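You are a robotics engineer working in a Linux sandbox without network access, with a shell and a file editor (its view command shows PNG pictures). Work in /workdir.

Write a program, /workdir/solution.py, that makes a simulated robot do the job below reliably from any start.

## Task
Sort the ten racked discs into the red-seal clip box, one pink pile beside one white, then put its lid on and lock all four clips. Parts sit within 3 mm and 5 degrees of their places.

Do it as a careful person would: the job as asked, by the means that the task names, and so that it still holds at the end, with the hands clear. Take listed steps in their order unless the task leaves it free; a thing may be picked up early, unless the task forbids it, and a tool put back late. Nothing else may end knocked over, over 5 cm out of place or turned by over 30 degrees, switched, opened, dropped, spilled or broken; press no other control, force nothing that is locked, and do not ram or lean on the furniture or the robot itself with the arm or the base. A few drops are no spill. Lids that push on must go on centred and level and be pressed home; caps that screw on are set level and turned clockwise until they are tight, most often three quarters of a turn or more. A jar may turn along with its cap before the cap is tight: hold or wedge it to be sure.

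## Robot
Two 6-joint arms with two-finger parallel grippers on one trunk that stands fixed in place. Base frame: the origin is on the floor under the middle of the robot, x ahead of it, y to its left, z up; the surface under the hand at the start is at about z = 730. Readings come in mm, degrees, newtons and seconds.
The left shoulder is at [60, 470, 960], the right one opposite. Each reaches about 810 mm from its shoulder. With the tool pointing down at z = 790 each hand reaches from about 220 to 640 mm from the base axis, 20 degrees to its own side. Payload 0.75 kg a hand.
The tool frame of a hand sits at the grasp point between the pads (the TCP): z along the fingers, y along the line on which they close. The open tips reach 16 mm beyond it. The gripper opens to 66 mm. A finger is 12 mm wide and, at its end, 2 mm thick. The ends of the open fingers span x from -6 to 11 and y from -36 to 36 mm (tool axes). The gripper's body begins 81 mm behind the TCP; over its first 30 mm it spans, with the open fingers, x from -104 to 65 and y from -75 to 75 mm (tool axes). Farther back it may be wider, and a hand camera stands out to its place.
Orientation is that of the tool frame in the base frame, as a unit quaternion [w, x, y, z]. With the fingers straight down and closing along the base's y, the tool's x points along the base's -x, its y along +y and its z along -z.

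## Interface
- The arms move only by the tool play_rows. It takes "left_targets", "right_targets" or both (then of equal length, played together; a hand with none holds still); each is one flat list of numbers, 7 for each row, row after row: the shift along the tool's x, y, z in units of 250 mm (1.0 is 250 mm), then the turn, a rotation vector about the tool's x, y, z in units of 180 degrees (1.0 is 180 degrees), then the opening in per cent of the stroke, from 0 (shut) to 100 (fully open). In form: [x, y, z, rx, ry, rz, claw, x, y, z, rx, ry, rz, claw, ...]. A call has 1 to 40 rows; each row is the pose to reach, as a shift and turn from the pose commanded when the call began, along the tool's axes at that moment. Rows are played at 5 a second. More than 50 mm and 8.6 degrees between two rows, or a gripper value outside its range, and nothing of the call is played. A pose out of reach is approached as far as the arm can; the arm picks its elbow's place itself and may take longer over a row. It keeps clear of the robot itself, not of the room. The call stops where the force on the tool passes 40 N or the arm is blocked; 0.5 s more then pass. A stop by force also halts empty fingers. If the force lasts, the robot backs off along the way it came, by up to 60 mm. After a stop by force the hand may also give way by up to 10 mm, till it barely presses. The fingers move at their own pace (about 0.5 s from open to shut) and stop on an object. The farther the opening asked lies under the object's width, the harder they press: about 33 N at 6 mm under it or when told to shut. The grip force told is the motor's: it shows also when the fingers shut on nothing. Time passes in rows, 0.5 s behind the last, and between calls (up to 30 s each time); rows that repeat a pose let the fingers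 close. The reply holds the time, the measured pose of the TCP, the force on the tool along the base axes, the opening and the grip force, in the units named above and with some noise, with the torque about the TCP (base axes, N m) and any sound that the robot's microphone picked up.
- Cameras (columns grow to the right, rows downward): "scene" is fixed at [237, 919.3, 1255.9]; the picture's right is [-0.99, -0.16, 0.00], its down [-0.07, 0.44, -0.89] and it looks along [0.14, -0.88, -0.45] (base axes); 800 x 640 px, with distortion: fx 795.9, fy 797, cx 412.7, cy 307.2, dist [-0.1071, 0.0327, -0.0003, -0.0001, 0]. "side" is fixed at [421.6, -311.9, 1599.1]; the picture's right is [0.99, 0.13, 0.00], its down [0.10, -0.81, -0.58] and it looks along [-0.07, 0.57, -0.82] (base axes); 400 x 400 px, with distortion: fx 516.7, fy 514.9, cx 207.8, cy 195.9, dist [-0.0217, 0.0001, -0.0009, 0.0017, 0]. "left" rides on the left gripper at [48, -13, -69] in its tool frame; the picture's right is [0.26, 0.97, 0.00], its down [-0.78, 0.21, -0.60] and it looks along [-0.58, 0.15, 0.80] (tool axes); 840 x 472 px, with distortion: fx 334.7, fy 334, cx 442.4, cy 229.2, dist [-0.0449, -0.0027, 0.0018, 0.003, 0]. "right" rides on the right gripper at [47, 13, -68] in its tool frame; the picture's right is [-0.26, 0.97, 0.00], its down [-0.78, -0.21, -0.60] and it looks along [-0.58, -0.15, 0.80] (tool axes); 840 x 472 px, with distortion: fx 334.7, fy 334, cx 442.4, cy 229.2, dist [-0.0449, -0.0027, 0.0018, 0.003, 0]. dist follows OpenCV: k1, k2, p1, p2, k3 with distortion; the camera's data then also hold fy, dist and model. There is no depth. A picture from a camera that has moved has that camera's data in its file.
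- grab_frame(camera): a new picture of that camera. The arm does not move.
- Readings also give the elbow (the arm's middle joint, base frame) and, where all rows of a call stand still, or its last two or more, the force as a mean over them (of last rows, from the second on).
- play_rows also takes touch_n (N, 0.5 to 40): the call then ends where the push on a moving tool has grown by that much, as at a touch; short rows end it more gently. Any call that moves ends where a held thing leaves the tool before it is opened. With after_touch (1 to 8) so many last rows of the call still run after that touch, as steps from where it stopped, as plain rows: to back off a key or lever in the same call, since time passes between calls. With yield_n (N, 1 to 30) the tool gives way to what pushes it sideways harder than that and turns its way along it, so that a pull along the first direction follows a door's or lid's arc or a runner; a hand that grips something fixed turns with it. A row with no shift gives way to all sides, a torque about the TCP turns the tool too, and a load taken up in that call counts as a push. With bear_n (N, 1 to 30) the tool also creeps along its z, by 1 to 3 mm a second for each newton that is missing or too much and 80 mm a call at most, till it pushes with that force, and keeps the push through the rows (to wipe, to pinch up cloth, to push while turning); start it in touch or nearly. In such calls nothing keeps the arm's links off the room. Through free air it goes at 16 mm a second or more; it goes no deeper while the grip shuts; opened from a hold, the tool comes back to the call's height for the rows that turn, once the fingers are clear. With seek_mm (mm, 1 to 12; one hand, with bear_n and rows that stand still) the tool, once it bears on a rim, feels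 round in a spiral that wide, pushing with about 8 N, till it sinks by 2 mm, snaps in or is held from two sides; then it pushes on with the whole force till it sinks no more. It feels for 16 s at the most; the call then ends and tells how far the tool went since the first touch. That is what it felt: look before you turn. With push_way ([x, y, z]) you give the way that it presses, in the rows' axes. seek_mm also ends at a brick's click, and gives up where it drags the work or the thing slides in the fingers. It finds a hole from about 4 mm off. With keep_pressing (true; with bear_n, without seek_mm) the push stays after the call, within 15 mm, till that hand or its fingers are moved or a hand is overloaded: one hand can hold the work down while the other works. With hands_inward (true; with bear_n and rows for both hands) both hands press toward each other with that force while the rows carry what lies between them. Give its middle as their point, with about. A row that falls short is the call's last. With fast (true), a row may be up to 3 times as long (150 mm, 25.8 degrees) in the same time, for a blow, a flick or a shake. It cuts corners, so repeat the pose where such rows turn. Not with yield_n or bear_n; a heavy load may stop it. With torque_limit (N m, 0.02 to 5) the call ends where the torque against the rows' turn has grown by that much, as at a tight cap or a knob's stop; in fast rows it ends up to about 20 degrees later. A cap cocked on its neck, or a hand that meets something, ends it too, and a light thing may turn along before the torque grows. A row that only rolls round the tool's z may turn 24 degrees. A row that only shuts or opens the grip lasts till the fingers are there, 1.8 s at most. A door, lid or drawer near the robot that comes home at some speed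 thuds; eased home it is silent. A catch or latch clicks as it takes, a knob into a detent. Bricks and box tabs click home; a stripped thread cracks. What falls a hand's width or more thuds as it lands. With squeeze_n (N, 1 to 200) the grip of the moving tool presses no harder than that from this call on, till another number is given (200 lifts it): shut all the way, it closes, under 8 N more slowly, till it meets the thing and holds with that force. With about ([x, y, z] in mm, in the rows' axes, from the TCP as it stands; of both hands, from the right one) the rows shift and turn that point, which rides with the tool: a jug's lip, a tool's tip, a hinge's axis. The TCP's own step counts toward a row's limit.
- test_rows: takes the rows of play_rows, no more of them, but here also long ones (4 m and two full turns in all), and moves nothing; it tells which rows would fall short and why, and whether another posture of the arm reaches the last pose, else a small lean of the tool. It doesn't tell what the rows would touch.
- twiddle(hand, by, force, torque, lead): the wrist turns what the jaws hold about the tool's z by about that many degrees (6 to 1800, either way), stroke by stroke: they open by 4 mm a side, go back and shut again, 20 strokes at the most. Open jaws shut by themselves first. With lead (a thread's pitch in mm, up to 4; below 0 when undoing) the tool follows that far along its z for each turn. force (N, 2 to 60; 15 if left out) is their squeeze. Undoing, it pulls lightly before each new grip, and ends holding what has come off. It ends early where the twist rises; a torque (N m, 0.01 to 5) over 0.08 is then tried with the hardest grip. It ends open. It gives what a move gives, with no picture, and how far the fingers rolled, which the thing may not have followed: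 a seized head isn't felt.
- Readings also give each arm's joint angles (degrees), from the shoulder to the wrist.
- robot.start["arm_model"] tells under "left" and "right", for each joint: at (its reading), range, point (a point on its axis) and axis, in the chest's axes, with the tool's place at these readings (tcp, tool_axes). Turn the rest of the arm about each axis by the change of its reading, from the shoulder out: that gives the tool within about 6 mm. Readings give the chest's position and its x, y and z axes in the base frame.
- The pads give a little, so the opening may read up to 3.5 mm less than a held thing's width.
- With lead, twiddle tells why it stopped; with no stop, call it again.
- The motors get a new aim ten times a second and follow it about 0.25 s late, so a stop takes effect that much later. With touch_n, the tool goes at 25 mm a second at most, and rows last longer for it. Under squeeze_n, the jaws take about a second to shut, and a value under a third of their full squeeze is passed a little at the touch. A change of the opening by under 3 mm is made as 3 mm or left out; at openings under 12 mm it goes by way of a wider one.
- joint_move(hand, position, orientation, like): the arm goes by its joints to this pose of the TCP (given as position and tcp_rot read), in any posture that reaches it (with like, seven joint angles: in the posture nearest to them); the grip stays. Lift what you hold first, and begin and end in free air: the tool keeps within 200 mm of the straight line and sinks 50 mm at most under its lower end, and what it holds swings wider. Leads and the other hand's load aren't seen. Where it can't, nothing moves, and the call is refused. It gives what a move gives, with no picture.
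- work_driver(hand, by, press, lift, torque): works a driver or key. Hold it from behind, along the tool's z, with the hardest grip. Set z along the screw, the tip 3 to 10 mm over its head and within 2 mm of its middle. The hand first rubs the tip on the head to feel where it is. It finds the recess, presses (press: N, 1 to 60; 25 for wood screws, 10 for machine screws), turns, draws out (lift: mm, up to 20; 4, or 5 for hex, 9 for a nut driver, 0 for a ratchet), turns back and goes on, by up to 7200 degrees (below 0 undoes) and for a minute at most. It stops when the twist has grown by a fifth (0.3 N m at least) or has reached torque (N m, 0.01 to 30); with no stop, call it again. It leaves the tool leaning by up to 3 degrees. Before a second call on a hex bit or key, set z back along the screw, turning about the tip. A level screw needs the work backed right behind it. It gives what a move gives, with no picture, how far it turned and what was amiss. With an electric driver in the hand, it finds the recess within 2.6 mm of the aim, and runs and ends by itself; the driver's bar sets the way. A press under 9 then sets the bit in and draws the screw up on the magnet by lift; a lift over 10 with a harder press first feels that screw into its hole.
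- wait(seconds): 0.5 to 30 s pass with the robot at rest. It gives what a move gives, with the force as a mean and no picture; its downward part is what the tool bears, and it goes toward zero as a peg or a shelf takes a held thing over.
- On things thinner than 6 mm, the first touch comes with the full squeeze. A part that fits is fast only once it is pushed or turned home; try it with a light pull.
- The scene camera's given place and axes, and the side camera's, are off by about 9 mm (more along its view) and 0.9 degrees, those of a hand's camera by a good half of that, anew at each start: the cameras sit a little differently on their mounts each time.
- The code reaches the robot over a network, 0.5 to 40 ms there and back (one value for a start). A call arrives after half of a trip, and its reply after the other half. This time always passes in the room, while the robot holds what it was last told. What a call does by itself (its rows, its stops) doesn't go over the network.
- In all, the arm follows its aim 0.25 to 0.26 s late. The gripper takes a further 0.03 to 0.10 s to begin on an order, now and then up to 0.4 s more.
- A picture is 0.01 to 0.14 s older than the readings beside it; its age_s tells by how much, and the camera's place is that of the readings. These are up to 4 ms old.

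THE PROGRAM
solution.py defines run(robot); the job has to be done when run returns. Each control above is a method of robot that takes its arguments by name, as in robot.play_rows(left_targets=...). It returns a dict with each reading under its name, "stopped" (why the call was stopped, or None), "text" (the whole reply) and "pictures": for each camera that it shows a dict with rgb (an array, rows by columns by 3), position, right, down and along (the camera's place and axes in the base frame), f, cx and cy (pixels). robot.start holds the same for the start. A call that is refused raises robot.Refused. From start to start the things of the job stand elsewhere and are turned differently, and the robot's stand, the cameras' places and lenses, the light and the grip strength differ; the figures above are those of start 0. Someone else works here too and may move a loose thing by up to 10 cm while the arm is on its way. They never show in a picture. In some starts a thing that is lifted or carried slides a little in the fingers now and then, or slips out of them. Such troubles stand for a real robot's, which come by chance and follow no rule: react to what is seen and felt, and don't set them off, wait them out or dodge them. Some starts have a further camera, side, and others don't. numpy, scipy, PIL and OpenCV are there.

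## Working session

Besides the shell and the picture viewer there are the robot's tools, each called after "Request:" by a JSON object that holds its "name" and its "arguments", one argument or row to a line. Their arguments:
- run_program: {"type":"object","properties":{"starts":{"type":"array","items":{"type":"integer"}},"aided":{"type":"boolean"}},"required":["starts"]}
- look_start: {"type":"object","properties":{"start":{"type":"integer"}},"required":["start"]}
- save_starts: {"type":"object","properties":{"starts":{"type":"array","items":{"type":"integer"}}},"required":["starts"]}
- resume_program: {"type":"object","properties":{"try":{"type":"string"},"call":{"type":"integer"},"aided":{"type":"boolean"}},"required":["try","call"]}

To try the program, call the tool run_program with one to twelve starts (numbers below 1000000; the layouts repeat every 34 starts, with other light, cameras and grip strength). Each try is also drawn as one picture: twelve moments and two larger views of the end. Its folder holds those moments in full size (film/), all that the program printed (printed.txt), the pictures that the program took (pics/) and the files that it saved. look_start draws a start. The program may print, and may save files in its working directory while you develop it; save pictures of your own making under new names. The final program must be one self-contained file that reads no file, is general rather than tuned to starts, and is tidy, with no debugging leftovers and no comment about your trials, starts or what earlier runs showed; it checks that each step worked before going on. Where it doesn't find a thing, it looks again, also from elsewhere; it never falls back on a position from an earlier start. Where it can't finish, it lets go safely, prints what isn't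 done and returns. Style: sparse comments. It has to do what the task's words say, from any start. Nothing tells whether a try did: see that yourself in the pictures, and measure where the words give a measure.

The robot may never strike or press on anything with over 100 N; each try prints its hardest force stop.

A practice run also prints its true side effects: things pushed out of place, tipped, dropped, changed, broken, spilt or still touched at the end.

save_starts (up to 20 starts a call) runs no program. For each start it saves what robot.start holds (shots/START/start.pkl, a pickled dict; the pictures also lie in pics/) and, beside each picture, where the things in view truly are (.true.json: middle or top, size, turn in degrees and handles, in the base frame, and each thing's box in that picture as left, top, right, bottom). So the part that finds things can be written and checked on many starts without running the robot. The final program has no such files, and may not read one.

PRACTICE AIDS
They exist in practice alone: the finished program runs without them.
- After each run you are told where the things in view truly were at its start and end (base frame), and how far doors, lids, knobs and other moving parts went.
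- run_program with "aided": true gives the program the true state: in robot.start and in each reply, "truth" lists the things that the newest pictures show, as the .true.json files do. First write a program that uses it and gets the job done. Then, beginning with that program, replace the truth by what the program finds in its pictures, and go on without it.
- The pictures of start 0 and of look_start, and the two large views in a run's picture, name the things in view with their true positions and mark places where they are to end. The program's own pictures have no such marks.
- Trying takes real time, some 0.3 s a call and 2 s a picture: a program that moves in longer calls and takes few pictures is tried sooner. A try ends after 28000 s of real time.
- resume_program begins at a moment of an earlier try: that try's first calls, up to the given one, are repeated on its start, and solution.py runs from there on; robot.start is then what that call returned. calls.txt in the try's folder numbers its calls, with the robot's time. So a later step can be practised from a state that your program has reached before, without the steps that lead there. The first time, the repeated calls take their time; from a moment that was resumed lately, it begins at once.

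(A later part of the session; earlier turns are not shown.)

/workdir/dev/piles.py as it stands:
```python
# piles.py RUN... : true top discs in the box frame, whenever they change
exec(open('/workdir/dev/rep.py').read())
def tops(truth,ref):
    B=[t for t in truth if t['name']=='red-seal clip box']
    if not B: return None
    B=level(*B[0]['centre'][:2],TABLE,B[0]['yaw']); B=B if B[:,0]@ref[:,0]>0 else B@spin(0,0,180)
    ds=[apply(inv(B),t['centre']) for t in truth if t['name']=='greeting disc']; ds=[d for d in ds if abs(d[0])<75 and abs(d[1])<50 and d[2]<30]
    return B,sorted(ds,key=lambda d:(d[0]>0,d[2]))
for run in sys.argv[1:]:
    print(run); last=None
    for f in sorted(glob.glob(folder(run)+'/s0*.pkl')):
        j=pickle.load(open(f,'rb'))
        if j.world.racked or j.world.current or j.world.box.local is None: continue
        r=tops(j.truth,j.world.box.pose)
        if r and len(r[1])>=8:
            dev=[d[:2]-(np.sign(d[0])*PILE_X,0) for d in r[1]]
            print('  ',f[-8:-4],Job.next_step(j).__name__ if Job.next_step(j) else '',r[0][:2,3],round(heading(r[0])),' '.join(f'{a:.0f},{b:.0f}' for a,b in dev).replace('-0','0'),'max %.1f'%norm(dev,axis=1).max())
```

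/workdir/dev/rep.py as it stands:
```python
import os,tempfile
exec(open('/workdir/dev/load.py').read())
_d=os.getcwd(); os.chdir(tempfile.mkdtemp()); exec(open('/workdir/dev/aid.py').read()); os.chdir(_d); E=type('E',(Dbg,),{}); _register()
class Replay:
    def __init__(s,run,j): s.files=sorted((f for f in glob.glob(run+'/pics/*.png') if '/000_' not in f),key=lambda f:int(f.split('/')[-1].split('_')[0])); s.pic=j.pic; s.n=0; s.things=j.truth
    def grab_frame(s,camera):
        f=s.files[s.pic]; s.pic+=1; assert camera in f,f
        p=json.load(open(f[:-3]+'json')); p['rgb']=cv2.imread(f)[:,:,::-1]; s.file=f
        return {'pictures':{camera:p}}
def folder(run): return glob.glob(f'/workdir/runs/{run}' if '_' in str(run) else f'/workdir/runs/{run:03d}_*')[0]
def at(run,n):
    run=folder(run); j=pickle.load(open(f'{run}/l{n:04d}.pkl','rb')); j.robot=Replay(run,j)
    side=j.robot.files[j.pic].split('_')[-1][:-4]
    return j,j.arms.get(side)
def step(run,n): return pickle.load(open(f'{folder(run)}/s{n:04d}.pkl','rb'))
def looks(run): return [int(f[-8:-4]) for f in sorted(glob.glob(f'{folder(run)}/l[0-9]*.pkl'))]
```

```bash
cd /workdir && grep -l "square" runs/*/log.txt | wc -l; grep -c SKIPPED runs/*/log.txt | grep -v ":0"; grep -h "grab_frame" runs/*/log.txt | grep heard | head; python3 dev/sumr.py 096 | cut -c1-260
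```

```text
21
runs/096_start163/log.txt:1
096_start152 steps 32 #551 inspect t=673 misfit ['6.6', '3.5', '1.0'] heard ['snap', 'click', 'click', 'click', 'click']
     pick_l:1.6 lay_li(0mm 0d):1.6 seat_l(0mm 0d):1.6 lock_c(1mm 1d):1.7 lock_c(1mm 1d):1.2 lock_c(4mm 1d):1.2 lock_c(1mm 2d):1.9 inspec(2mm 0d):2.3
       0,-1 -1,0 -1,0 0,-1 1,0 0,0 -1,-1 -1,-1 1,0 1,0
       0,1 -1,2 0,1 -1,0 1,0 1,0 -1,-1 -1,-1 1,0 1,0
096_start153 steps 32 #579 inspect t=697 misfit ['3.3', '0.4', '0.7'] heard ['snap', 'click', 'click', 'click', 'click']
     pick_l:2.2 lay_li(0mm 0d):2.2 seat_l(0mm 0d):2.2 lock_c(2mm 1d):2.4 lock_c(2mm 0d):3.3 lock_c(2mm 0d):5.1 lock_c(1mm 0d):5.1 inspec(3mm 0d):7.1
       0,0 0,0 2,-1 0,2 1,-1 0,1 -2,0 1,0 -1,0 -1,-1
       -1,0 -1,0 1,0 0,7 0,0 0,2 -2,0 1,0 -2,2 -2,1
096_start154 steps 36 #606 inspect t=773 misfit ['0.4', '0.3'] heard ['snap', 'click', 'click', 'click', 'click']
     pick_l:2.4 lay_li(0mm 0d):2.4 seat_l(0mm 0d):2.4 lock_c(1mm 180d):2.1 lock_c(1mm 1d):2.2 lock_c(1mm 1d):2.1 lock_c(1mm 0d):2.1 inspec(1mm 0d):1.7
       -1,1 -1,1 -2,2 1,2 0,1 0,1 -1,0 0,1 0,1 0,-1
       1,0 1,0 2,0 1,0 1,0 1,1 1,-1 1,-1 1,-1 0,-1
096_start155 steps 34 #548 inspect t=701 misfit ['3.5', '0.2'] heard ['snap', 'click', 'click', 'click', 'click']
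     #369 lay_disc TROUBLE the box was lost from sight
     pick_l:9.0 lay_li(0mm 0d):9.0 seat_l(0mm 0d):9.0 lock_c(1mm 0d):8.9 lock_c(0mm 0d):8.9 lock_c(1mm 0d):8.9 lock_c(4mm 1d):8.5 lock_c(10mm 0d):8.6 inspec(9mm 1d):8.9
       0,-6 1,-7 0,-7 -1,9 0,-8 -1,-8 0,-9 0,-7 1,-8 1,-9
       0,-5 1,-7 0,-7 -1,9 -1,-7 -1,-8 1,-8 1,-6 1,-7 1,-8
096_start156 steps 32 #608 inspect t=749 misfit ['3.1', '3.5', '1.1', '0.3'] heard ['snap', 'click', 'click', 'click', 'click']
     pick_l:3.6 lay_li(0mm 0d):3.6 seat_l(0mm 0d):3.6 lock_c(2mm 1d):3.0 lock_c(2mm 0d):3.0 lock_c(10mm 9d):4.9 lock_c(1mm 1d):5.4 inspec(1mm 1d):4.9
       0,-4 1,-2 1,-2 0,0 0,0 0,-1 0,0 0,0 0,0 0,0
       -1,0 -1,2 -1,2 -1,4 -2,4 -2,3 -2,4 -2,3 -2,3 -2,4
096_start157 steps 37 #670 inspect t=846 misfit ['3.9', '2.9', '0.5', '0.8'] heard ['snap', 'click', 'click', 'click', 'click']
     #600 lock_clip TROUBLE a clip did not click
     #622 lock_clip TROUBLE a clip did not click
     #638 lock_clip TROUBLE a clip did not click
     #655 lock_clip TROUBLE a clip did not click
     pick_l:1.3 lay_li(0mm 0d):1.3 seat_l(0mm 0d):1.3 lock_c(2mm 180d):1.4 lock_c(14mm 21d):8.2 lock_c(1mm 0d):8.2 lock_c(3mm 1d):7.3 lock_c(19mm 0d):7.7 lock_c(11mm 1d):7.1 lock_c(29mm 0d):7.5 lock_c(7mm 1d):7.0 lock_c(5mm 2d):7.4 inspec(5mm 0d):7.4
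       -1,-1 0,0 -1,-1 0,1 1,0 0,-1 -1,0 0,-1 1,1 0,0
       -1,5 -1,5 -1,5 -1,5 0,7 4,6 -2,-4 -2,-6 -2,-3 -1,-6
096_start158 steps 32 #583 inspect t=706 misfit ['5.6', '3.3', '1.9', '0.8'] heard ['snap', 'click', 'click', 'click', 'click']
     pick_l:2.8 lay_li(0mm 0d):2.8 seat_l(0mm 0d):2.8 lock_c(2mm 179d):2.4 lock_c(3mm 0d):2.4 lock_c(1mm 1d):3.1 lock_c(1mm 0d):2.0 inspec(4mm 0d):3.0
       0,-1 0,-1 -1,-1 0,-1 1,-1 1,-1 1,1 0,1 -2,2 1,1
       -1,1 0,0 -1,-1 0,-1 2,-2 -1,-1 1,1 0,0 1,-1 0,0
096_start159 steps 32 #589 inspect t=726 misfit ['5.8', '3.6', '0.8', '0.6', '0.3'] heard ['snap', 'click', 'click', 'click', 'click']
     pick_l:1.4 lay_li(0mm 0d):1.4 seat_l(0mm 0d):1.4 lock_c(2mm 179d):1.7 lock_c(2mm 0d):2.3 lock_c(4mm 0d):1.7 lock_c(1mm 1d):1.9 inspec(2mm 1d):1.3
       0,0 0,0 0,0 0,0 0,-1 1,1 0,-1 0,-1 0,-1 1,0
       0,1 0,0 0,0 0,0 0,0 -1,0 0,0 0,0 1,0 0,0
096_start160 steps 32 #590 inspect t=741 misfit ['4.1', '1.4'] heard ['snap', 'click', 'click', 'click', 'click']
     pick_l:1.6 lay_li(0mm 0d):1.6 seat_l(0mm 0d):1.6 lock_c(1mm 0d):1.9 lock_c(11mm 2d):1.8 lock_c(1mm 0d):2.0 lock_c(1mm 0d):1.8 inspec(2mm 1d):1.3
       0,0 -1,0 -1,0 0,-1 0,0 -1,1 0,0 0,0 1,0 0,1
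       -1,0 0,0 0,0 0,0 1,0 -1,0 1,0 0,0 0,0 1,1
096_start161 steps 32 #558 inspect t=661 misfit ['0.6', '1.0', '1.2'] heard ['snap', 'click', 'click', 'click', 'click']
     pick_l:2.1 lay_li(0mm 0d):2.1 seat_l(0mm 0d):2.1 lock_c(0mm 0d):2.1 lock_c(2mm 1d):2.2 lock_c(1mm 0d):2.2 lock_c(12mm 9d):3.6 inspec(3mm 0d):2.6
       0,1 0,1 0,1 -1,-1 0,1 -1,0 0,1 1,0 -1,0 -2,0
       0,-1 0,-2 0,-2 0,-1 0,-1 -1,-2 0,-1 0,-1 -1,-2 -2,-2
096_start162 steps 33 #593 inspect t=712 misfit ['3.4', '0.8'] heard ['snap', 'click', 'click', 'click', 'click']
     pick_l:1.2 lay_li(0mm 0d):1.2 seat_l(0mm 0d):1.2 lock_c(1mm 0d):1.5 lock_c(1mm 0d):1.2 lock_c(1mm 1d):1.4 lock_c(3mm 1d):1.5 inspec(2mm 0d):2.0
       1,1 0,0 0,0 0,0 1,1 0,-1 0,0 0,0 0,0 0,1
       1,1 1,1 0,0 -1,2 0,2 0,0 1,1 0,1 0,0 0,2
096_start163 steps 37 #748 inspect t=945 misfit ['3.7', '3.4', '3.5', '3.3', '3.1', '6.2', '3.5', '0.6', '0.3'] heard ['snap', 'click', 'click', 'click', 'click']
     #553 seat_lid TROUBLE the lid is not seated
     pick_l:3.5 lay_li(0mm 0d):3.5 seat_l(0mm 0d):3.5 pick_l(1mm 0d):3.6 lay_li(3mm 2d):4.4 seat_l(0mm 0d):4.4 lock_c(1mm 0d):4.3 lock_c(0mm 1d):5.0 lock_c(1mm 1d):4.4 lock_c(3mm 2d):4.6 inspec(1mm 1d):5.0
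       0,2 0,1 0,2 0,3 0,1 0,1 0,1 0,-3 0,0 1,0
       0,-2 0,-3 -1,-2 -1,-1 -1,0 -1,0 -1,1 -2,-5 -1,0 -1,0
```

```bash
cd /workdir && cat dev/src/20_arm.py; cat dev/sumr.py
```

```text
# -------------------------------------------------------------------- arms

UPPER, FORE, HAND, KINK = np.hypot(300, 60), 300.0, 200.0, np.degrees(np.arctan2(60, 300))
STROKE = 66.0
JOINT_LOW = np.array([-170, -95, 22, -165, 14, -166])
JOINT_HIGH = np.array([170, 72 + KINK, 160, 165, 118, 166])
JOINT_MIDDLE = np.array([0, 30, 90, 0, 60, 0])
STIFFNESS = np.array([67, 250, 230, 30, 50, 8.0])
# Errors of the readings: joint offsets, joint gains, a shift of the tool, and a rest that varies with posture.
REST_DOUBT = np.array([0.07, 0.06, 0.07, 0.14, 0.14, 0.14])
ARM_DOUBT = np.r_[1.8, 1.2, 1.5, 3.5, 4.0, 3.0, [0.7] * 6, 0.7, 0.7, 3.0, REST_DOUBT]


def about(axis, angle):
    c, s = np.cos(np.radians(angle)), np.sin(np.radians(angle))
    return np.array([[c, 0, s], [0, 1, 0], [-s, 0, c]] if axis == "y" else [[c, -s, 0], [s, c, 0], [0, 0, 1]])


class Arm:
    """Kinematics of one arm, and what is known of how it differs from its readings."""

    def __init__(self, side, start):
        self.side = side
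        self.shoulder = np.add(start["chest position"], start["arm_model"][side]["point"][1])
        self.read(start)
        self.command = self.joints.copy()
        self.asked = self.opening
        self.given_mount = inv(self.forward(self.joints)) @ View(side, start["pictures"][side]).given
        self.error = np.zeros(len(ARM_DOUBT))
        self.trim = np.zeros((2, 6))
        self.in_step = False
        self.whim = 0.0

    def read(self, reply):
        w, x, y, z = reply[self.side + "_tcp_rot"]
        T = pose(Rotation.from_quat([x, y, z, w]).as_matrix(), reply[self.side + "_position"])
        self.joints = self.inverse(T)
        self.opening = reply[self.side + "_gripper_width"]
        self.force = np.array(reply[self.side + "_wrist_force"])

    def elbow(self, q):
        return self.shoulder + about("z", q[0]) @ about("y", q[1])[:, 2] * UPPER

    def forward(self, q):
        R = about("z", q[0]) @ about("y", q[1] + q[2])
        wrist = self.elbow(q) + R[:, 2] * FORE
        R = R @ about("z", q[3]) @ about("y", q[4]) @ about("z", q[5])
        return pose(R, wrist + R[:, 2] * HAND)

    def inverse(self, T):
        """Joint angles with the elbow up; out of reach, those of the stretched arm."""
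        w = T[:3, 3] - T[:3, 2] * HAND - self.shoulder
        waist, out = np.degrees(np.arctan2(w[1], w[0])), np.hypot(w[0], w[1])
        bend = np.arccos(np.clip((w @ w - UPPER ** 2 - FORE ** 2) / (2 * UPPER * FORE), -1, 1))
        lean = np.arctan2(out, w[2]) - np.arctan2(FORE * np.sin(bend), UPPER + FORE * np.cos(bend))
        M = (about("z", waist) @ about("y", np.degrees(lean + bend))).T @ T[:3, :3]
        return np.r_[waist, np.degrees([lean, bend, np.arctan2(M[1, 2], M[0, 2]),
                                        np.arccos(np.clip(M[2, 2], -1, 1)), np.arctan2(M[2, 1], -M[2, 0])])]

    def true_joints(self, q, error):
        return q + error[:6] + error[6:12] * np.radians(q - JOINT_MIDDLE) + error[15:]

    def true_pose(self, q):
        return self.forward(self.true_joints(q, self.error)) @ shift(*self.error[12:15])

    @property
    def pose(self):
        return self.true_pose(self.joints)

    @property
    def stretched(self):
        return self.joints[2] < JOINT_LOW[2]

    def locate(self, change):
        """The tool's true pose with a change to the errors, and how it varies with them."""
        error = self.error + change
        q, end = self.true_joints(self.joints, error), shift(*error[12:15])
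        T = self.forward(q) @ end
        J = np.array([untwist(inv(T) @ self.forward(q + 0.01 * e) @ end) / 0.01 for e in np.eye(6)]).T
        return T, np.c_[J, J * np.radians(self.joints - JOINT_MIDDLE), np.eye(6, 3), J]

    def aim(self, T):
        """The readings at which the tool truly has pose T."""
        q = wanted = self.inverse(T @ shift(*-self.error[12:15]))
        for _ in range(2):
            q = q + wanted - self.true_joints(q, self.error)
        return q

    def reaches(self, q):
        return bool((q > JOINT_LOW).all() and (q < JOINT_HIGH).all())

    def bearing(self, T, force):
        """The command at which the fingertips, held up at pose T, press with this force."""
        q = self.aim(T)
        at = apply(self.forward(q), TIP)
        J = np.array([apply(self.forward(q + 0.01 * e), TIP) - at for e in np.eye(6)]) / np.radians(10)
        return q - self.lags(q).mean(0) + np.degrees(J @ force / STIFFNESS)

    def lags(self, q):
        """How far each joint rests from its command after turning forward, and after turning back."""
        def energy(q):
            T = self.forward(q)
            return 1.2 * self.elbow(q)[2] + 0.5 * apply(T, (0, 0, -HAND))[2] + 0.9 * apply(T, (-8, 0, -110))[2]

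        rest = energy(q)
        load = np.array([rest - energy(q + 0.01 * e) for e in np.eye(6)]) / np.radians(0.01) / 300
        middle = np.array([0, 0.22, 0.16, 0, -0.05, 0]) + load * (0, 0.31, 0.21, 2.6, 1.5, 0)
        play = np.array([0.17, 0.4, 0.5, 0.25, 0.27, 0.2]) + load * (0, 0.13, 0, 0, 0, 0)
        return np.array([middle - play, middle + play]) + self.trim

    def commands(self, path):
        """Commands that lead the sticky joints along a path of readings."""
        q, command, out = self.joints.copy(), self.command.copy(), []
        for i, goal in enumerate(path):
            if i % 4 == 0 or i == len(path) - 1:
                lags = self.lags(goal)
            moves = abs(goal - q) > 0.03
            command = np.where(moves, goal - np.where(goal > q, lags[0], lags[1]), command)
            q = np.where(moves, goal, q)
            out.append(command)
        return out

    def rows(self, commands, openings):
        home = inv(self.forward(self.command))
        rows = []
        for q, opening in zip(commands, openings):
            step = untwist(home @ self.forward(q))
            rows += [*step[:3] / 250, *step[3:] / 180, np.clip(100 * opening / STROKE, 0, 100)]
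        return [float(v) for v in rows]
# sumr.py RUN : one short block per start
exec(open('/workdir/dev/rep.py').read())
exec(open('/workdir/dev/piles.py').read().split('for run in')[0].split('\n',2)[2])
for d in sorted(glob.glob(f'/workdir/runs/{int(sys.argv[1]):03d}_*')):
    if sys.argv[2:] and d.split('start')[-1] not in sys.argv[2:]: continue
    L=open(d+'/log.txt').read().split('\n'); steps=[l for l in L if l.startswith('==')]
    print(d.split('/')[-1],'steps',len(steps),' '.join(steps[-1].split()[1:4]),'misfit',[l.split()[1] for l in L if 'misfit' in l][::1],'heard',re.findall(r"heard: ([a-z, ]+)",' '.join(L)))
    n=''
    for l in L:
        if l.startswith('=='): n=' '.join(l.split()[1:3])
        if 'TROUBLE' in l or 'Error' in l: print('    ',n,l[:110])
    o=[]; last=None
    for f in sorted(glob.glob(d+'/s0*.pkl')):
        j=pickle.load(open(f,'rb'))
        if j.world.racked or j.world.current or j.world.box.local is None: continue
        r=tops(j.truth,j.world.box.pose)
        if r and len(r[1])>=8:
            dev=[p[:2]-(np.sign(p[0])*PILE_X,0) for p in r[1]]; mv='' if last is None else '(%.0fmm %.0fd)'%gap(last,r[0]); last=r[0]
            o.append(f'{Job.next_step(j).__name__[:6] if Job.next_step(j) else ""}{mv}:{norm(dev,axis=1).max():.1f}')
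            if len(o)==1: first=dev
    if o: print('    ',' '.join(o)); [print('      ',' '.join(f'{a:.0f},{b:.0f}' for a,b in x).replace('-0','0')) for x in (first,dev)]
```

```bash
cd /workdir && awk '/== #369/,/pick_lid/' runs/096_start155/log.txt | cut -c1-250; awk '/square/{f=1} f' runs/096_start156/log.txt | head -34 | cut -c1-250
```

```text
== #369 lay_disc t=456 wall=587,63,-0.6,s11 0.01
  plan white (np.float64(2.0405526668888303), (0, 24, 180))
  square 1 1
  scene#372 r0:104/104 r1:78/104 box:158/160 lid:135/160 disc:50/50 slide [-0. -0. -0.]
  #371 r t0.5 o0.2 corr[-0.2  0.3 -0.1] r0:104/104 !r1:78/104 box:158/160 !lid:135/160 disc:50/50 P:45/46 W:21/27 Ebox[ 2.9 -2.5  0.3] held[ 2.9  0.2 33.5  0.2] inbox[ 33.8  37.5 107.2] err[ 0.1  0.2 -0.8]
  scene#375 r0:104/104 r1:78/104 box:135/137 lid:126/160 disc:37/50 slide [ 0. -0. -0.]
  #374 r t0.6 o0.2 corr[ 0.1  0.2 -0.2] !r0:104/104 !r1:78/104 box:135/137 lid:126/160 !disc:37/50 P:42/48 W:10/11 Ebox[ 3.  -2.6  0.3] Elid[ 3.5 -3.4  0.3] held[ 2.9  0.2 33.5  0.2] inbox[34.  37.8 58. ] err[-0.6  0.3 -1. ]
  scene#380 r0:104/104 r1:77/104 box:140/142 lid:139/160 disc:21/48 slide [-0. -0. -0.]
  #379 r t0.6 o0.2 corr[ 0.  -0.1 -0.4] !r0:104/104 !r1:77/104 box:140/142 lid:139/160 !disc:21/48 P:38/38 Ebox[ 3.  -2.6  0.3] Elid[ 3.4 -3.5  0.3] held[ 2.9  0.2 33.5  0.2] inbox[33.3 38.1 38.7] err[-0.3 -0.3 -1.3]
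  square -1 1
  scene#388 r0:104/104 r1:67/94 box:158/160 lid:124/160 disc:50/50 slide [ 0. -0. -0.]
  #387 r t0.5 o0.2 corr[ 0.2 -0.2 -0. ] !r0:104/104 r1:67/94 box:158/160 lid:124/160 disc:50/50 !W:27/51 Ebox[ 3.  -2.6  0.4] Elid[ 3.3 -3.5  0.3] held[ 3.1  0.1 33.3  0.1] inbox[-32.9  38.3 107.6] err[-0.1  1.  -1.4]
  scene#392 r0:104/104 r1:64/74 box:132/138 lid:122/160 disc:41/50 slide [ 0. -0. -0.]
  #391 r t0.5 o0.2 corr[-0.1  0.  -0.1] !r0:104/104 r1:64/74 box:132/138 lid:122/160 !disc:41/50 !W:25/55 Ebox[ 2.9 -2.8  0.3] Elid[ 3.2 -3.7  0.3] held[ 3.1  0.1 33.3  0.1] inbox[-32.5  37.9  57.4] err[-0.7  0.5 -0.6]
  scene#397 r0:104/104 r1:64/72 box:135/142 lid:122/160 disc:26/47 slide [ 0. -0. -0.]
  #396 r t0.4 o0.2 corr[-0.1 -0.2 -0.2] !r0:104/104 r1:64/72 box:135/142 lid:122/160 !disc:26/47 !W:17/43 Ebox[ 2.9 -2.9  0.3] Elid[ 3.1 -3.8  0.2] held[ 3.1  0.1 33.3  0.1] inbox[-33.4  36.6  40.3] err[-0.8  0.3 -0.7]
  square -1 -1
  scene#408 r0:104/104 r1:63/72 box:135/137 lid:125/160 disc:48/50 slide [ 0. -0. -0.]
  #407 r t0.4 o0.2 corr[ 0.1 -0.2  0.1] !r0:104/104 r1:63/72 box:135/137 lid:125/160 disc:48/50 W:35/35 Ebox[ 2.9 -2.8  0.3] Elid[ 3.1 -3.9  0.2] held[ 3.1  0.1 33.3  0.1] inbox[-32.3 -39.5 109.2] err[-1.   0.6 -0.8]
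  scene#412 r0:104/104 r1:66/75 box:140/146 lid:123/160 disc:24/50 slide [ 0. -0. -0.]
  #411 r t0.7 o0.2 corr[ 0.1 -0.1  0.7] !r0:104/104 r1:66/75 box:140/146 !lid:123/160 disc:24/50 !P:6/16 !W:9/47 Ebox[ 4.  -8.3 -1.6] held[ 3.2  0.1 33.1 -0. ] inbox[-32.5 -37.9  57.5] err[ 0.9 -5.8  0.5]
  #416 r t0.2 o0.2 corr[-0.3  0.2 -0. ] !r0:11/11 r1:26/26 !box:10/28 disc:24/31 !P:7/19 !W:9/47 held[ 3.4  0.  33.  -0.1] inbox[-33.4 -38.2  41.3] err[ 1.  -6.1  0.3]
TROUBLE the box was lost from sight
== #417 lay_disc t=506 wall=587,63,-0.6,s11 0.00
  plan white (np.float64(2.694857551135665), (0, 24, 180))
  #419 r t0.2 o0.2 corr[ 0.3 -0.9 -0.7] r0:22/30 box:32/33 lid:96/96 disc:27/32 !P:8/39 !W:6/46 Ebox[ 3.5 -7.8 -1.8] Elid[ 3.  -4.2  0.2] held[ 3.7  0.  32.9 -0.1] inbox[-40.8  -0.2 115.5] err[ 0.8 -5.6 -1.5]
  #423 r t0.2 o0.2 corr[0.  0.1 0. ] !r0:8/14 box:19/29 lid:86/86 disc:24/32 !P:13/33 !W:5/46 Ebox[ 3.4 -7.8 -1.8] Elid[ 3.  -4.3  0.3] held[ 3.8  0.  32.9 -0.1] inbox[-51.4  -3.9  63.4] err[ 1.  -6.3 -0.6]
  #426 r t0.2 o0.2 corr[ 0.  -0.4 -0.8] box:23/28 lid:76/76 disc:19/32 !P:5/31 !W:8/37 Ebox[ 3.2 -7.5 -1.8] Elid[ 2.9 -4.5  0.3] held[ 4.   0.  32.9 -0.1] inbox[-54.1   0.7  40.4] err[ 0.6 -5.6 -1.6]
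  #433 r t0.4 o28.5 corr[0.2 0.4 0.4] r0:18/25 !box:18/50 lid:47/71 !disc:26/51 !P:1/17 !W:9/27 Elid[ 3.  -4.7  0.4] LEAN[-35.6  -0.   15.5] slope15 finger0.9 true[-32.8   8.2  13. ]T169
  #437 r t0.2 o66.0 corr[-0.4 -0.8  0.4] r0:66/66 box:129/140 lid:114/116 !P:9/56 !W:25/60 Ebox[ 3.2 -6.7 -1.4] Elid[ 2.9 -5.2  0.3]
  #439 r t0.4 o66.0 corr[-0.4 -0.8 -0.3] !r0:35/85 box:116/129 lid:81/84 P:44/58 W:33/60 Ebox[ 3.1 -6.4 -1.3] Elid[ 2.9 -5.4  0.3]
  true piles [-35.6  -6.1   3. ] [-34.5  -7.    4. ] [-35.5  -7.1   6. ] [-35.9   8.9   7. ] [34.8 -8.   3. ] [33.8 -8.1  5. ]T1 [34.9 -9.   6. ]T1 [35.7 -6.9  8. ]T1 [35.8 -7.9  9. ]T1 [35.9 -8.9 11. ]T179
  est piles [array([35.1, -5. ]), array([-35.1,  -5.7])] 
== #439 pick_lid t=534 wall=587,63,-0.7,s11 
  square 1 1
  #385 l t0.1 o0.4 corr[-0.  -0.5  0. ] box:60/66 lid:51/51 disc:25/31 P:41/45 W:10/17 Ebox[ 7.8 -3.4  0. ] Elid[ 8.1 -4.7  0.3] held[ 3.8 -0.2 34.   0.5] inbox[ 32.7  40.3 107.3] err[ 0.  -0.1 -0.7]
  #389 l t0.1 o0.4 corr[ 0.  -0.  -0.2] box:50/54 lid:16/16 disc:28/31 P:32/35 Ebox[ 7.9 -3.6  0.1] Elid[ 8.2 -4.6  0.3] held[ 3.8 -0.2 34.   0.3] inbox[33.7 38.6 56. ] err[ 0.1 -0.6 -1. ]
  #392 l t0.1 o0.4 corr[-0.1  0.1 -0.3] box:46/48 disc:28/31 P:29/32 Ebox[ 8.  -3.6  0.1] held[ 3.8 -0.2 34.   0.3] inbox[32.8 37.8 38.6] err[ 0.4 -0.7 -1.4]
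  square -1 1
  #402 l t0.1 o0.4 corr[-0.1  0.4 -0.2] box:47/47 lid:44/44 disc:26/31 P:18/19 W:28/43 Ebox[ 8.  -3.6  0.1] Elid[ 8.1 -4.6  0.2] held[ 3.7 -0.2 34.1  0.3] inbox[-33.1  39.  107.2] err[ 0.3  0.3 -1.8]
  #404 l t0.1 o0.4 corr[-0.  -0.   0.1] box:35/35 lid:17/17 disc:25/31 P:20/20 W:21/33 Ebox[ 8.  -3.6  0.1] Elid[ 8.1 -4.6  0.2] held[ 3.6 -0.2 34.1  0.3] inbox[-32.6  38.5  58.3] err[-0.2 -0.1 -1.7]
  #407 l t0.1 o0.4 corr[ 0.  -0.1 -0. ] box:24/25 disc:23/31 P:19/20 W:22/31 Ebox[ 8.  -3.6  0.1] held[ 3.6 -0.1 34.1  0.3] inbox[-33.4  38.2  38.8] err[-0.1 -0.5 -1.2]
  square -1 -1
  #415 l t0.1 o0.4 corr[-0.1  0.1 -0.2] box:16/16 lid:61/61 disc:31/31 !W:20/46 Ebox[ 8.  -3.6  0.1] Elid[ 8.  -4.6  0.2] held[ 3.7 -0.1 34.   0.3] inbox[-32.4 -37.9 108.6] err[ 0.   0.5 -0.4]
  #419 l t0.1 o0.4 corr[-0.2 -0.  -0.2] box:25/25 lid:37/37 disc:20/31 W:31/38 Ebox[ 8.  -3.5  0.2] Elid[ 7.8 -4.6  0.2] held[ 3.8 -0.1 34.1  0.3] inbox[-32.6 -36.   55. ] err[ 0.4  0.3 -1. ]
  #423 l t0.1 o0.4 corr[-0.2  0.1 -0.1] box:26/26 lid:29/29 disc:30/31 W:29/31 Ebox[ 8.1 -3.4  0.2] Elid[ 7.7 -4.5  0.2] held[ 3.8 -0.1 34.1  0.2] inbox[-34.  -39.7  40.1] err[ 0.7  0.4 -0.9]
  square 1 -1
  scene#433 r0:104/104 r1:78/100 box:127/154 lid:149/153 disc:30/42 slide [-0. -0. -0.]
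  #432 l t0.6 o0.4 corr[-0. -0. -0.] !r0:104/104 !r1:78/100 box:127/154 lid:149/153 disc:30/42 P:42/42 W:22/22 Ebox[ 8.  -3.4  0.2] Elid[ 7.7 -4.4  0.2] held[ 3.8 -0.1 34.1  0.2] inbox[ 33.7 -38.2 108.1] err[-0.8 -0.3 -0.9]
  #437 l t0.1 o0.4 corr[ 0.  -0.2  0.2] box:27/27 lid:64/65 disc:30/31 P:42/43 Ebox[ 8.  -3.2  0.2] Elid[ 7.7 -4.2  0.3] held[ 3.8 -0.1 34.2  0.2] inbox[ 32.  -37.5  57.1] err[-0.5  0.1 -0.9]
  #441 l t0.1 o0.4 corr[-0.2  0.1  0. ] box:27/27 lid:49/49 disc:30/31 P:28/28 Ebox[ 8.  -3.2  0.2] Elid[ 7.6 -4.   0.2] held[ 3.8 -0.1 34.3  0.2] inbox[ 33.5 -37.8  36.7] err[ 0.  -0.1 -0.3]
  true piles [-35.   -3.6   3. ] [-34.7  -1.6   5. ] [-34.7  -1.6   6. ] [35.5  0.5  3. ] [35.5  0.5  4. ] [35.5  0.5  6. ] [35.5  0.5  7. ] [35.4 -0.5  9. ] [35.4 -0.5 10. ] [ 33.5 -37.7  37. ]T94
  est piles [array([36.1, -0.7]), array([-35.8,  -1.2])] 
== #449 lay_disc t=528 wall=593,160,0.0,s13 0.00
  plan white (np.float64(3.489703439778437), (0, 16, 180))
  scene#452 r0:104/104 r1:68/88 box:139/160 lid:158/160 disc:46/49 slide [-0. -0.  0.]
  #451 l t0.5 o0.4 corr[ 0.   0.2 -0. ] !r0:104/104 r1:68/88 box:139/160 !lid:158/160 disc:46/49 P:58/60 W:41/46 Ebox[ 8.2 -3.2  0.1] held[ 3.8 -0.  34.3  0.2] inbox[-44.4   0.4 117.3] err[ 0.1  0.4 -1.7]
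  scene#457 r0:104/104 r1:67/84 box:124/134 lid:157/160 disc:23/48 slide [-0. -0.  0.]
  #456 l t0.4 o0.4 corr[ 0.  -0.1 -0.1] !r0:104/104 r1:67/84 box:124/134 !lid:157/160 disc:23/48 P:42/43 W:30/39 Ebox[ 8.4 -3.2  0.1] held[ 3.8 -0.  34.4  0.2] inbox[-54.4   0.8  62.5] err[ 0.1  0.3 -0.5]
  scene#460 r0:104/104 r1:58/65 box:127/141 lid:156/160 disc:35/48 slide [-0. -0.  0.]
  #459 l t0.4 o0.4 corr[ 0.2 -0.2  0.2] !r0:104/104 r1:58/65 box:127/141 !lid:156/160 disc:35/48 P:33/39 W:30/37 Ebox[ 8.5 -3.2  0.1] held[ 3.8 -0.  34.5  0.2] inbox[-57.4  -0.7  43.6] err[ 0.4  0.2 -1.4]
  #467 l t0.1 o27.7 corr[-0.2 -0.2 -0.1] box:21/22 lid:19/19 disc:42/42 P:27/27 W:17/17 Ebox[ 8.7 -3.1  0. ] Elid[ 8.  -4.2  0.3] LEAN[-35.3  -1.2  15.2] slope16 finger0.3 true[-35.5  -0.5  17. ]T17
  #469 l t0.1 o27.7 corr[-0.1  0.1 -0.3] box:26/26 lid:18/18 disc:41/41 P:25/25 W:12/19 Ebox[ 8.8 -3.2  0. ] Elid[ 8.1 -4.3  0.3] LEAN[-36.    0.5  15.6] slope17 finger3.5 true[-37.3   0.8  17. ]T17
  #473 l t0.1 o65.8 corr[0.1 0.1 0.1] r0:51/51 r1:24/34 box:145/145 lid:154/154 P:55/60 W:55/60 Ebox[ 8.7 -3.3  0. ] Elid[ 8.1 -4.4  0.3]
  true piles [-35.   -3.6   3. ] [-34.7  -1.6   5. ] [-34.7  -1.6   6. ] [-35.5  -0.5   7. ] [35.5  0.5  3. ] [35.4 -0.5  4. ] [35.5  0.5  6. ] [35.5  0.5  7. ] [35.5  0.5  9. ] [35.5  0.5 10. ]
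  est piles [array([34.9,  1.1]), array([-36. ,  -0.4])] 
== #473 pick_lid t=554 wall=593,159,0.0,s13 
  #475 l t0.1 o25.7 corr[-0.3 -0.3 -0.3] r1:16/17 lid:89/89 Elid[ 7.9 -4.2  0.2]
```

```bash
cd /workdir && ls runs | cut -d_ -f1 | uniq -c | tail -22 | tr '\n' ';'; echo; for r in 085 086 087 088 089; do python3 dev/sumr.py $r 2>/dev/null | grep -E "pick_l" | grep -v TROUBLE | sed -E 's/ +/ /g; s/lock_c//g; s/lay_li[^ ]* [^ ]*//; s/seat_l/S/g' | cut -c1-170; done
```

```text
      1 082;      1 083;      1 084;      1 085;      1 086;      3 087;      3 088;      8 089;      1 090;      1 091;      1 092;      1 093;      1 094;      1 095;     12 096;      1 097;      1 098;      1 099;      1 100;      1 101;      1 102;      6 103;
 pick_l:1.9  S(0mm 0d):1.9 pick_l(1mm 0d):1.6 lay_li(2mm 0d):1.6 S(0mm 0d):1.6 (7mm 179d):2.1 (0mm 1d):1.6 (2mm 0d):1.5 (1mm 0d):1.5 inspec(2mm 1d):2.1
 pick_l:2.1  S(0mm 0d):2.1 (1mm 180d):2.2 (1mm 0d):3.1 (13mm 0d):2.1 (11mm 2d):1.6 inspec(2mm 0d):1.6
 pick_l:1.5  survey(2mm 1d):1.9 survey(4mm 4d):9.3 survey(0mm 0d):9.3 survey(0mm 0d):9.3 survey(0mm 0d):9.3
 pick_l:2.4  S(0mm 0d):2.4 (7mm 0d):2.9 (18mm 0d):2.9 (10mm 1d):2.7 (2mm 0d):2.7 inspec(1mm 0d):1.9
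 pick_l:1.4  S(0mm 0d):1.4 pick_l(11mm 0d):1.4 lay_li(0mm 0d):1.7 lay_li(0mm 0d):1.7 S(0mm 0d):1.7 (3mm 1d):2.0 (1mm 0d):1.4 (1mm 0d):1.5 (3mm 1d):1.6 inspec(4mm 1d):1.5
 pick_l:1.5  S(0mm 0d):1.5 pick_l(0mm 0d):1.5 lay_li(2mm 2d):1.9 S(0mm 0d):1.9 (1mm 1d):1.8 (0mm 0d):2.4 (1mm 1d):1.9 (2mm 1d):1.4 inspec(1mm 0d):1.4
 pick_l:2.7  S(0mm 0d):2.7 (1mm 0d):3.7 (2mm 0d):2.7 (4mm 1d):3.1 (3mm 3d):3.8 (13mm 0d):3.8 inspec(1mm 0d):3.8
 pick_l:1.1  S(0mm 0d):1.1 pick_l(4mm 1d):3.2 lay_li(1mm 1d):3.7 S(0mm 0d):3.7 (0mm 0d):3.2 (0mm 1d):4.2 (1mm 1d):3.2 (2mm 0d):3.2 inspec(2mm 0d):4.5
```

```bash
cd /workdir && awk '/lock_clip/{f=1} f' runs/096_start157/log.txt | head -22 | cut -c1-220; echo; awk '/lock_clip/{f=1} f' runs/096_start156/log.txt | sed -n 6,20p | cut -c1-220; head -c 600 runs/096_start157/calls.txt; tail -3 runs/096_start157/calls.txt | cut -c1-300
```

```text
== #557 lock_clip t=666 wall=589,39,0.3,s12 
  #559 l t0.0 o61.0 corr[-0.4  0.  -0.4] r0:51/51 r1:41/41 lid:97/98 Elid[ 5.3 -1.5  0.1]
  #563 l t0.1 o61.0 corr[ 0.1 -0.2 -0.2] !r0:16/39 r1:43/43 lid:92/92 Elid[ 5.3 -1.5  0.1]
   #567 play_rows None ['heard: click']
  #570 l t0.2 o49.7 corr[0.  0.1 0. ] r0:50/74 r1:32/32 lid:83/85 Elid[ 6.8 -1.1 -0.2]
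== #570 lock_clip t=688 wall=588,39,0.2,s12 
  #572 l t0.0 o60.7 corr[-0.1 -0.1  0.2] r0:49/49 r1:29/30 lid:76/76 Elid[ 5.9 -1.3 -0.3]
  #576 l t0.0 o60.7 corr[-0.  -0.1  0. ] r0:40/40 !r1:9/10 lid:71/71 Elid[ 5.9 -1.4 -0.2]
   #580 play_rows None ['heard: click']
  #583 l t0.1 o49.7 corr[-0.1 -0.1  0. ] r0:23/23 r1:32/35 lid:71/71 Elid[ 5.9 -2.  -0.1]
== #583 lock_clip t=708 wall=588,39,0.2,s12 
  #585 l t0.1 o60.7 corr[-0.   0.1 -0.2] r1:66/76 lid:77/77 Elid[ 5.4 -1.8 -0.1]
  #589 l t0.1 o60.7 corr[-0.1 -0.  -0.1] r1:62/77 lid:66/66 Elid[ 5.1 -1.7  0. ]
   #590 play_rows None ['heard: click']
  #593 l t0.1 o49.3 corr[-0.1  0.1 -0.2] r1:57/72 lid:74/75 Elid[ 4.9 -1.7 -0.3]
== #593 lock_clip t=727 wall=588,39,0.2,s12 
  press
  #595 l t0.1 o40.3 corr[ 0.2 -0.1  0.1] r0:19/19 r1:73/73 lid:86/86 Elid[ 4.9 -1.8 -0.2]
  #600 l t0.1 o40.3 corr[-0.2 -0.1  0.1] r0:49/49 r1:69/69 lid:121/121 Elid[ 5.  -1.2 -0.1]
== #600 lock_clip t=737 wall=588,39,0.2,s12 
  #602 l t0.1 o60.5 corr[ 0.   0.2 -0.2] r1:58/58 lid:126/127 Elid[ 4.9 -1.2 -0. ]
  #606 l t0.1 o60.5 corr[-0.1 -0.1 -0.1] r1:56/56 lid:123/124 Elid[ 4.9 -1.1 -0. ]

== #575 lock_clip t=686 wall=592,159,-0.0,s13 
  #577 l t0.0 o60.9 corr[-0.3  0.8 -0.1] r1:48/69 lid:75/75 Elid[ 7.  -4.4 -0.4]
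  #579 l t0.0 o60.9 corr[-0.2  0.1 -0. ] r1:47/67 lid:71/71 Elid[ 7.1 -4.4 -0.3]
   #582 play_rows None ['heard: click']
  #585 l t0.1 o51.7 corr[-0.   0.2 -0.2] r1:48/66 lid:68/69 Elid[ 7.4 -4.3 -0.5]
== #585 lock_clip t=710 wall=592,159,-0.0,s13 
  #587 l t0.0 o60.5 corr[-0.2 -0.2 -0. ] r1:48/76 lid:93/93 Elid[ 7.3 -4.1 -0.4]
  #589 l t0.0 o60.5 corr[-0.1 -0.2 -0.1] r1:50/78 lid:89/91 Elid[ 7.2 -4.  -0.4]
   #594 play_rows None ['heard: click']
  #597 l t0.1 o47.7 corr[ 0.  -0.3 -0. ] !r0:10/10 r1:50/70 lid:90/90 Elid[ 6.4 -3.6  0.1]
== #597 lock_clip t=730 wall=592,159,-0.0,s13 
  #599 l t0.1 o60.7 corr[-0.3  0.  -0.2] r0:56/56 !r1:8/20 lid:63/66 Elid[ 6.6 -3.8  0.1]
  #601 l t0.1 o60.7 corr[-0.1 -0.1 -0.1] r0:57/57 !r1:0/10 lid:60/61 Elid[ 6.7 -3.8  0.2]
   #605 play_rows None ['heard: click']
  #608 l t0.1 o49.5 corr[-0.1 -0.1 -0.1] r0:47/47 !r1:22/35 lid:61/64 Elid[ 7.5 -4.  -0.6]
1 0.8 s joint_move
2 3.4 s play_rows
3 5.1 s play_rows
4 5.2 s grab_frame
5 7.1 s play_rows
6 7.2 s grab_frame
7 8.7 s play_rows
8 8.8 s grab_frame
9 9.9 s joint_move
10 12.5 s play_rows
11 14.0 s play_rows
12 14.1 s grab_frame
13 15.6 s play_rows
14 15.7 s grab_frame
15 17.2 s play_rows
16 17.3 s grab_frame
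17 20.4 s play_rows
18 23.0 s play_rows
19 23.0 s grab_frame
20 25.4 s play_rows
21 25.5 s grab_frame
22 30.0 s play_rows
23 30.0 s grab_frame
24 33.4 s play_rows
25 33.4 s grab_frame
26 37.1 s play_rows
27 41.1 s play_rows
28 41.1 s grab_frame
29 43.8 s play_rows
30 43.9 s grab_frame
31 4679 870.7 s play_rows
680 870.7 s grab_frame
681 875.9 s play_rows
```

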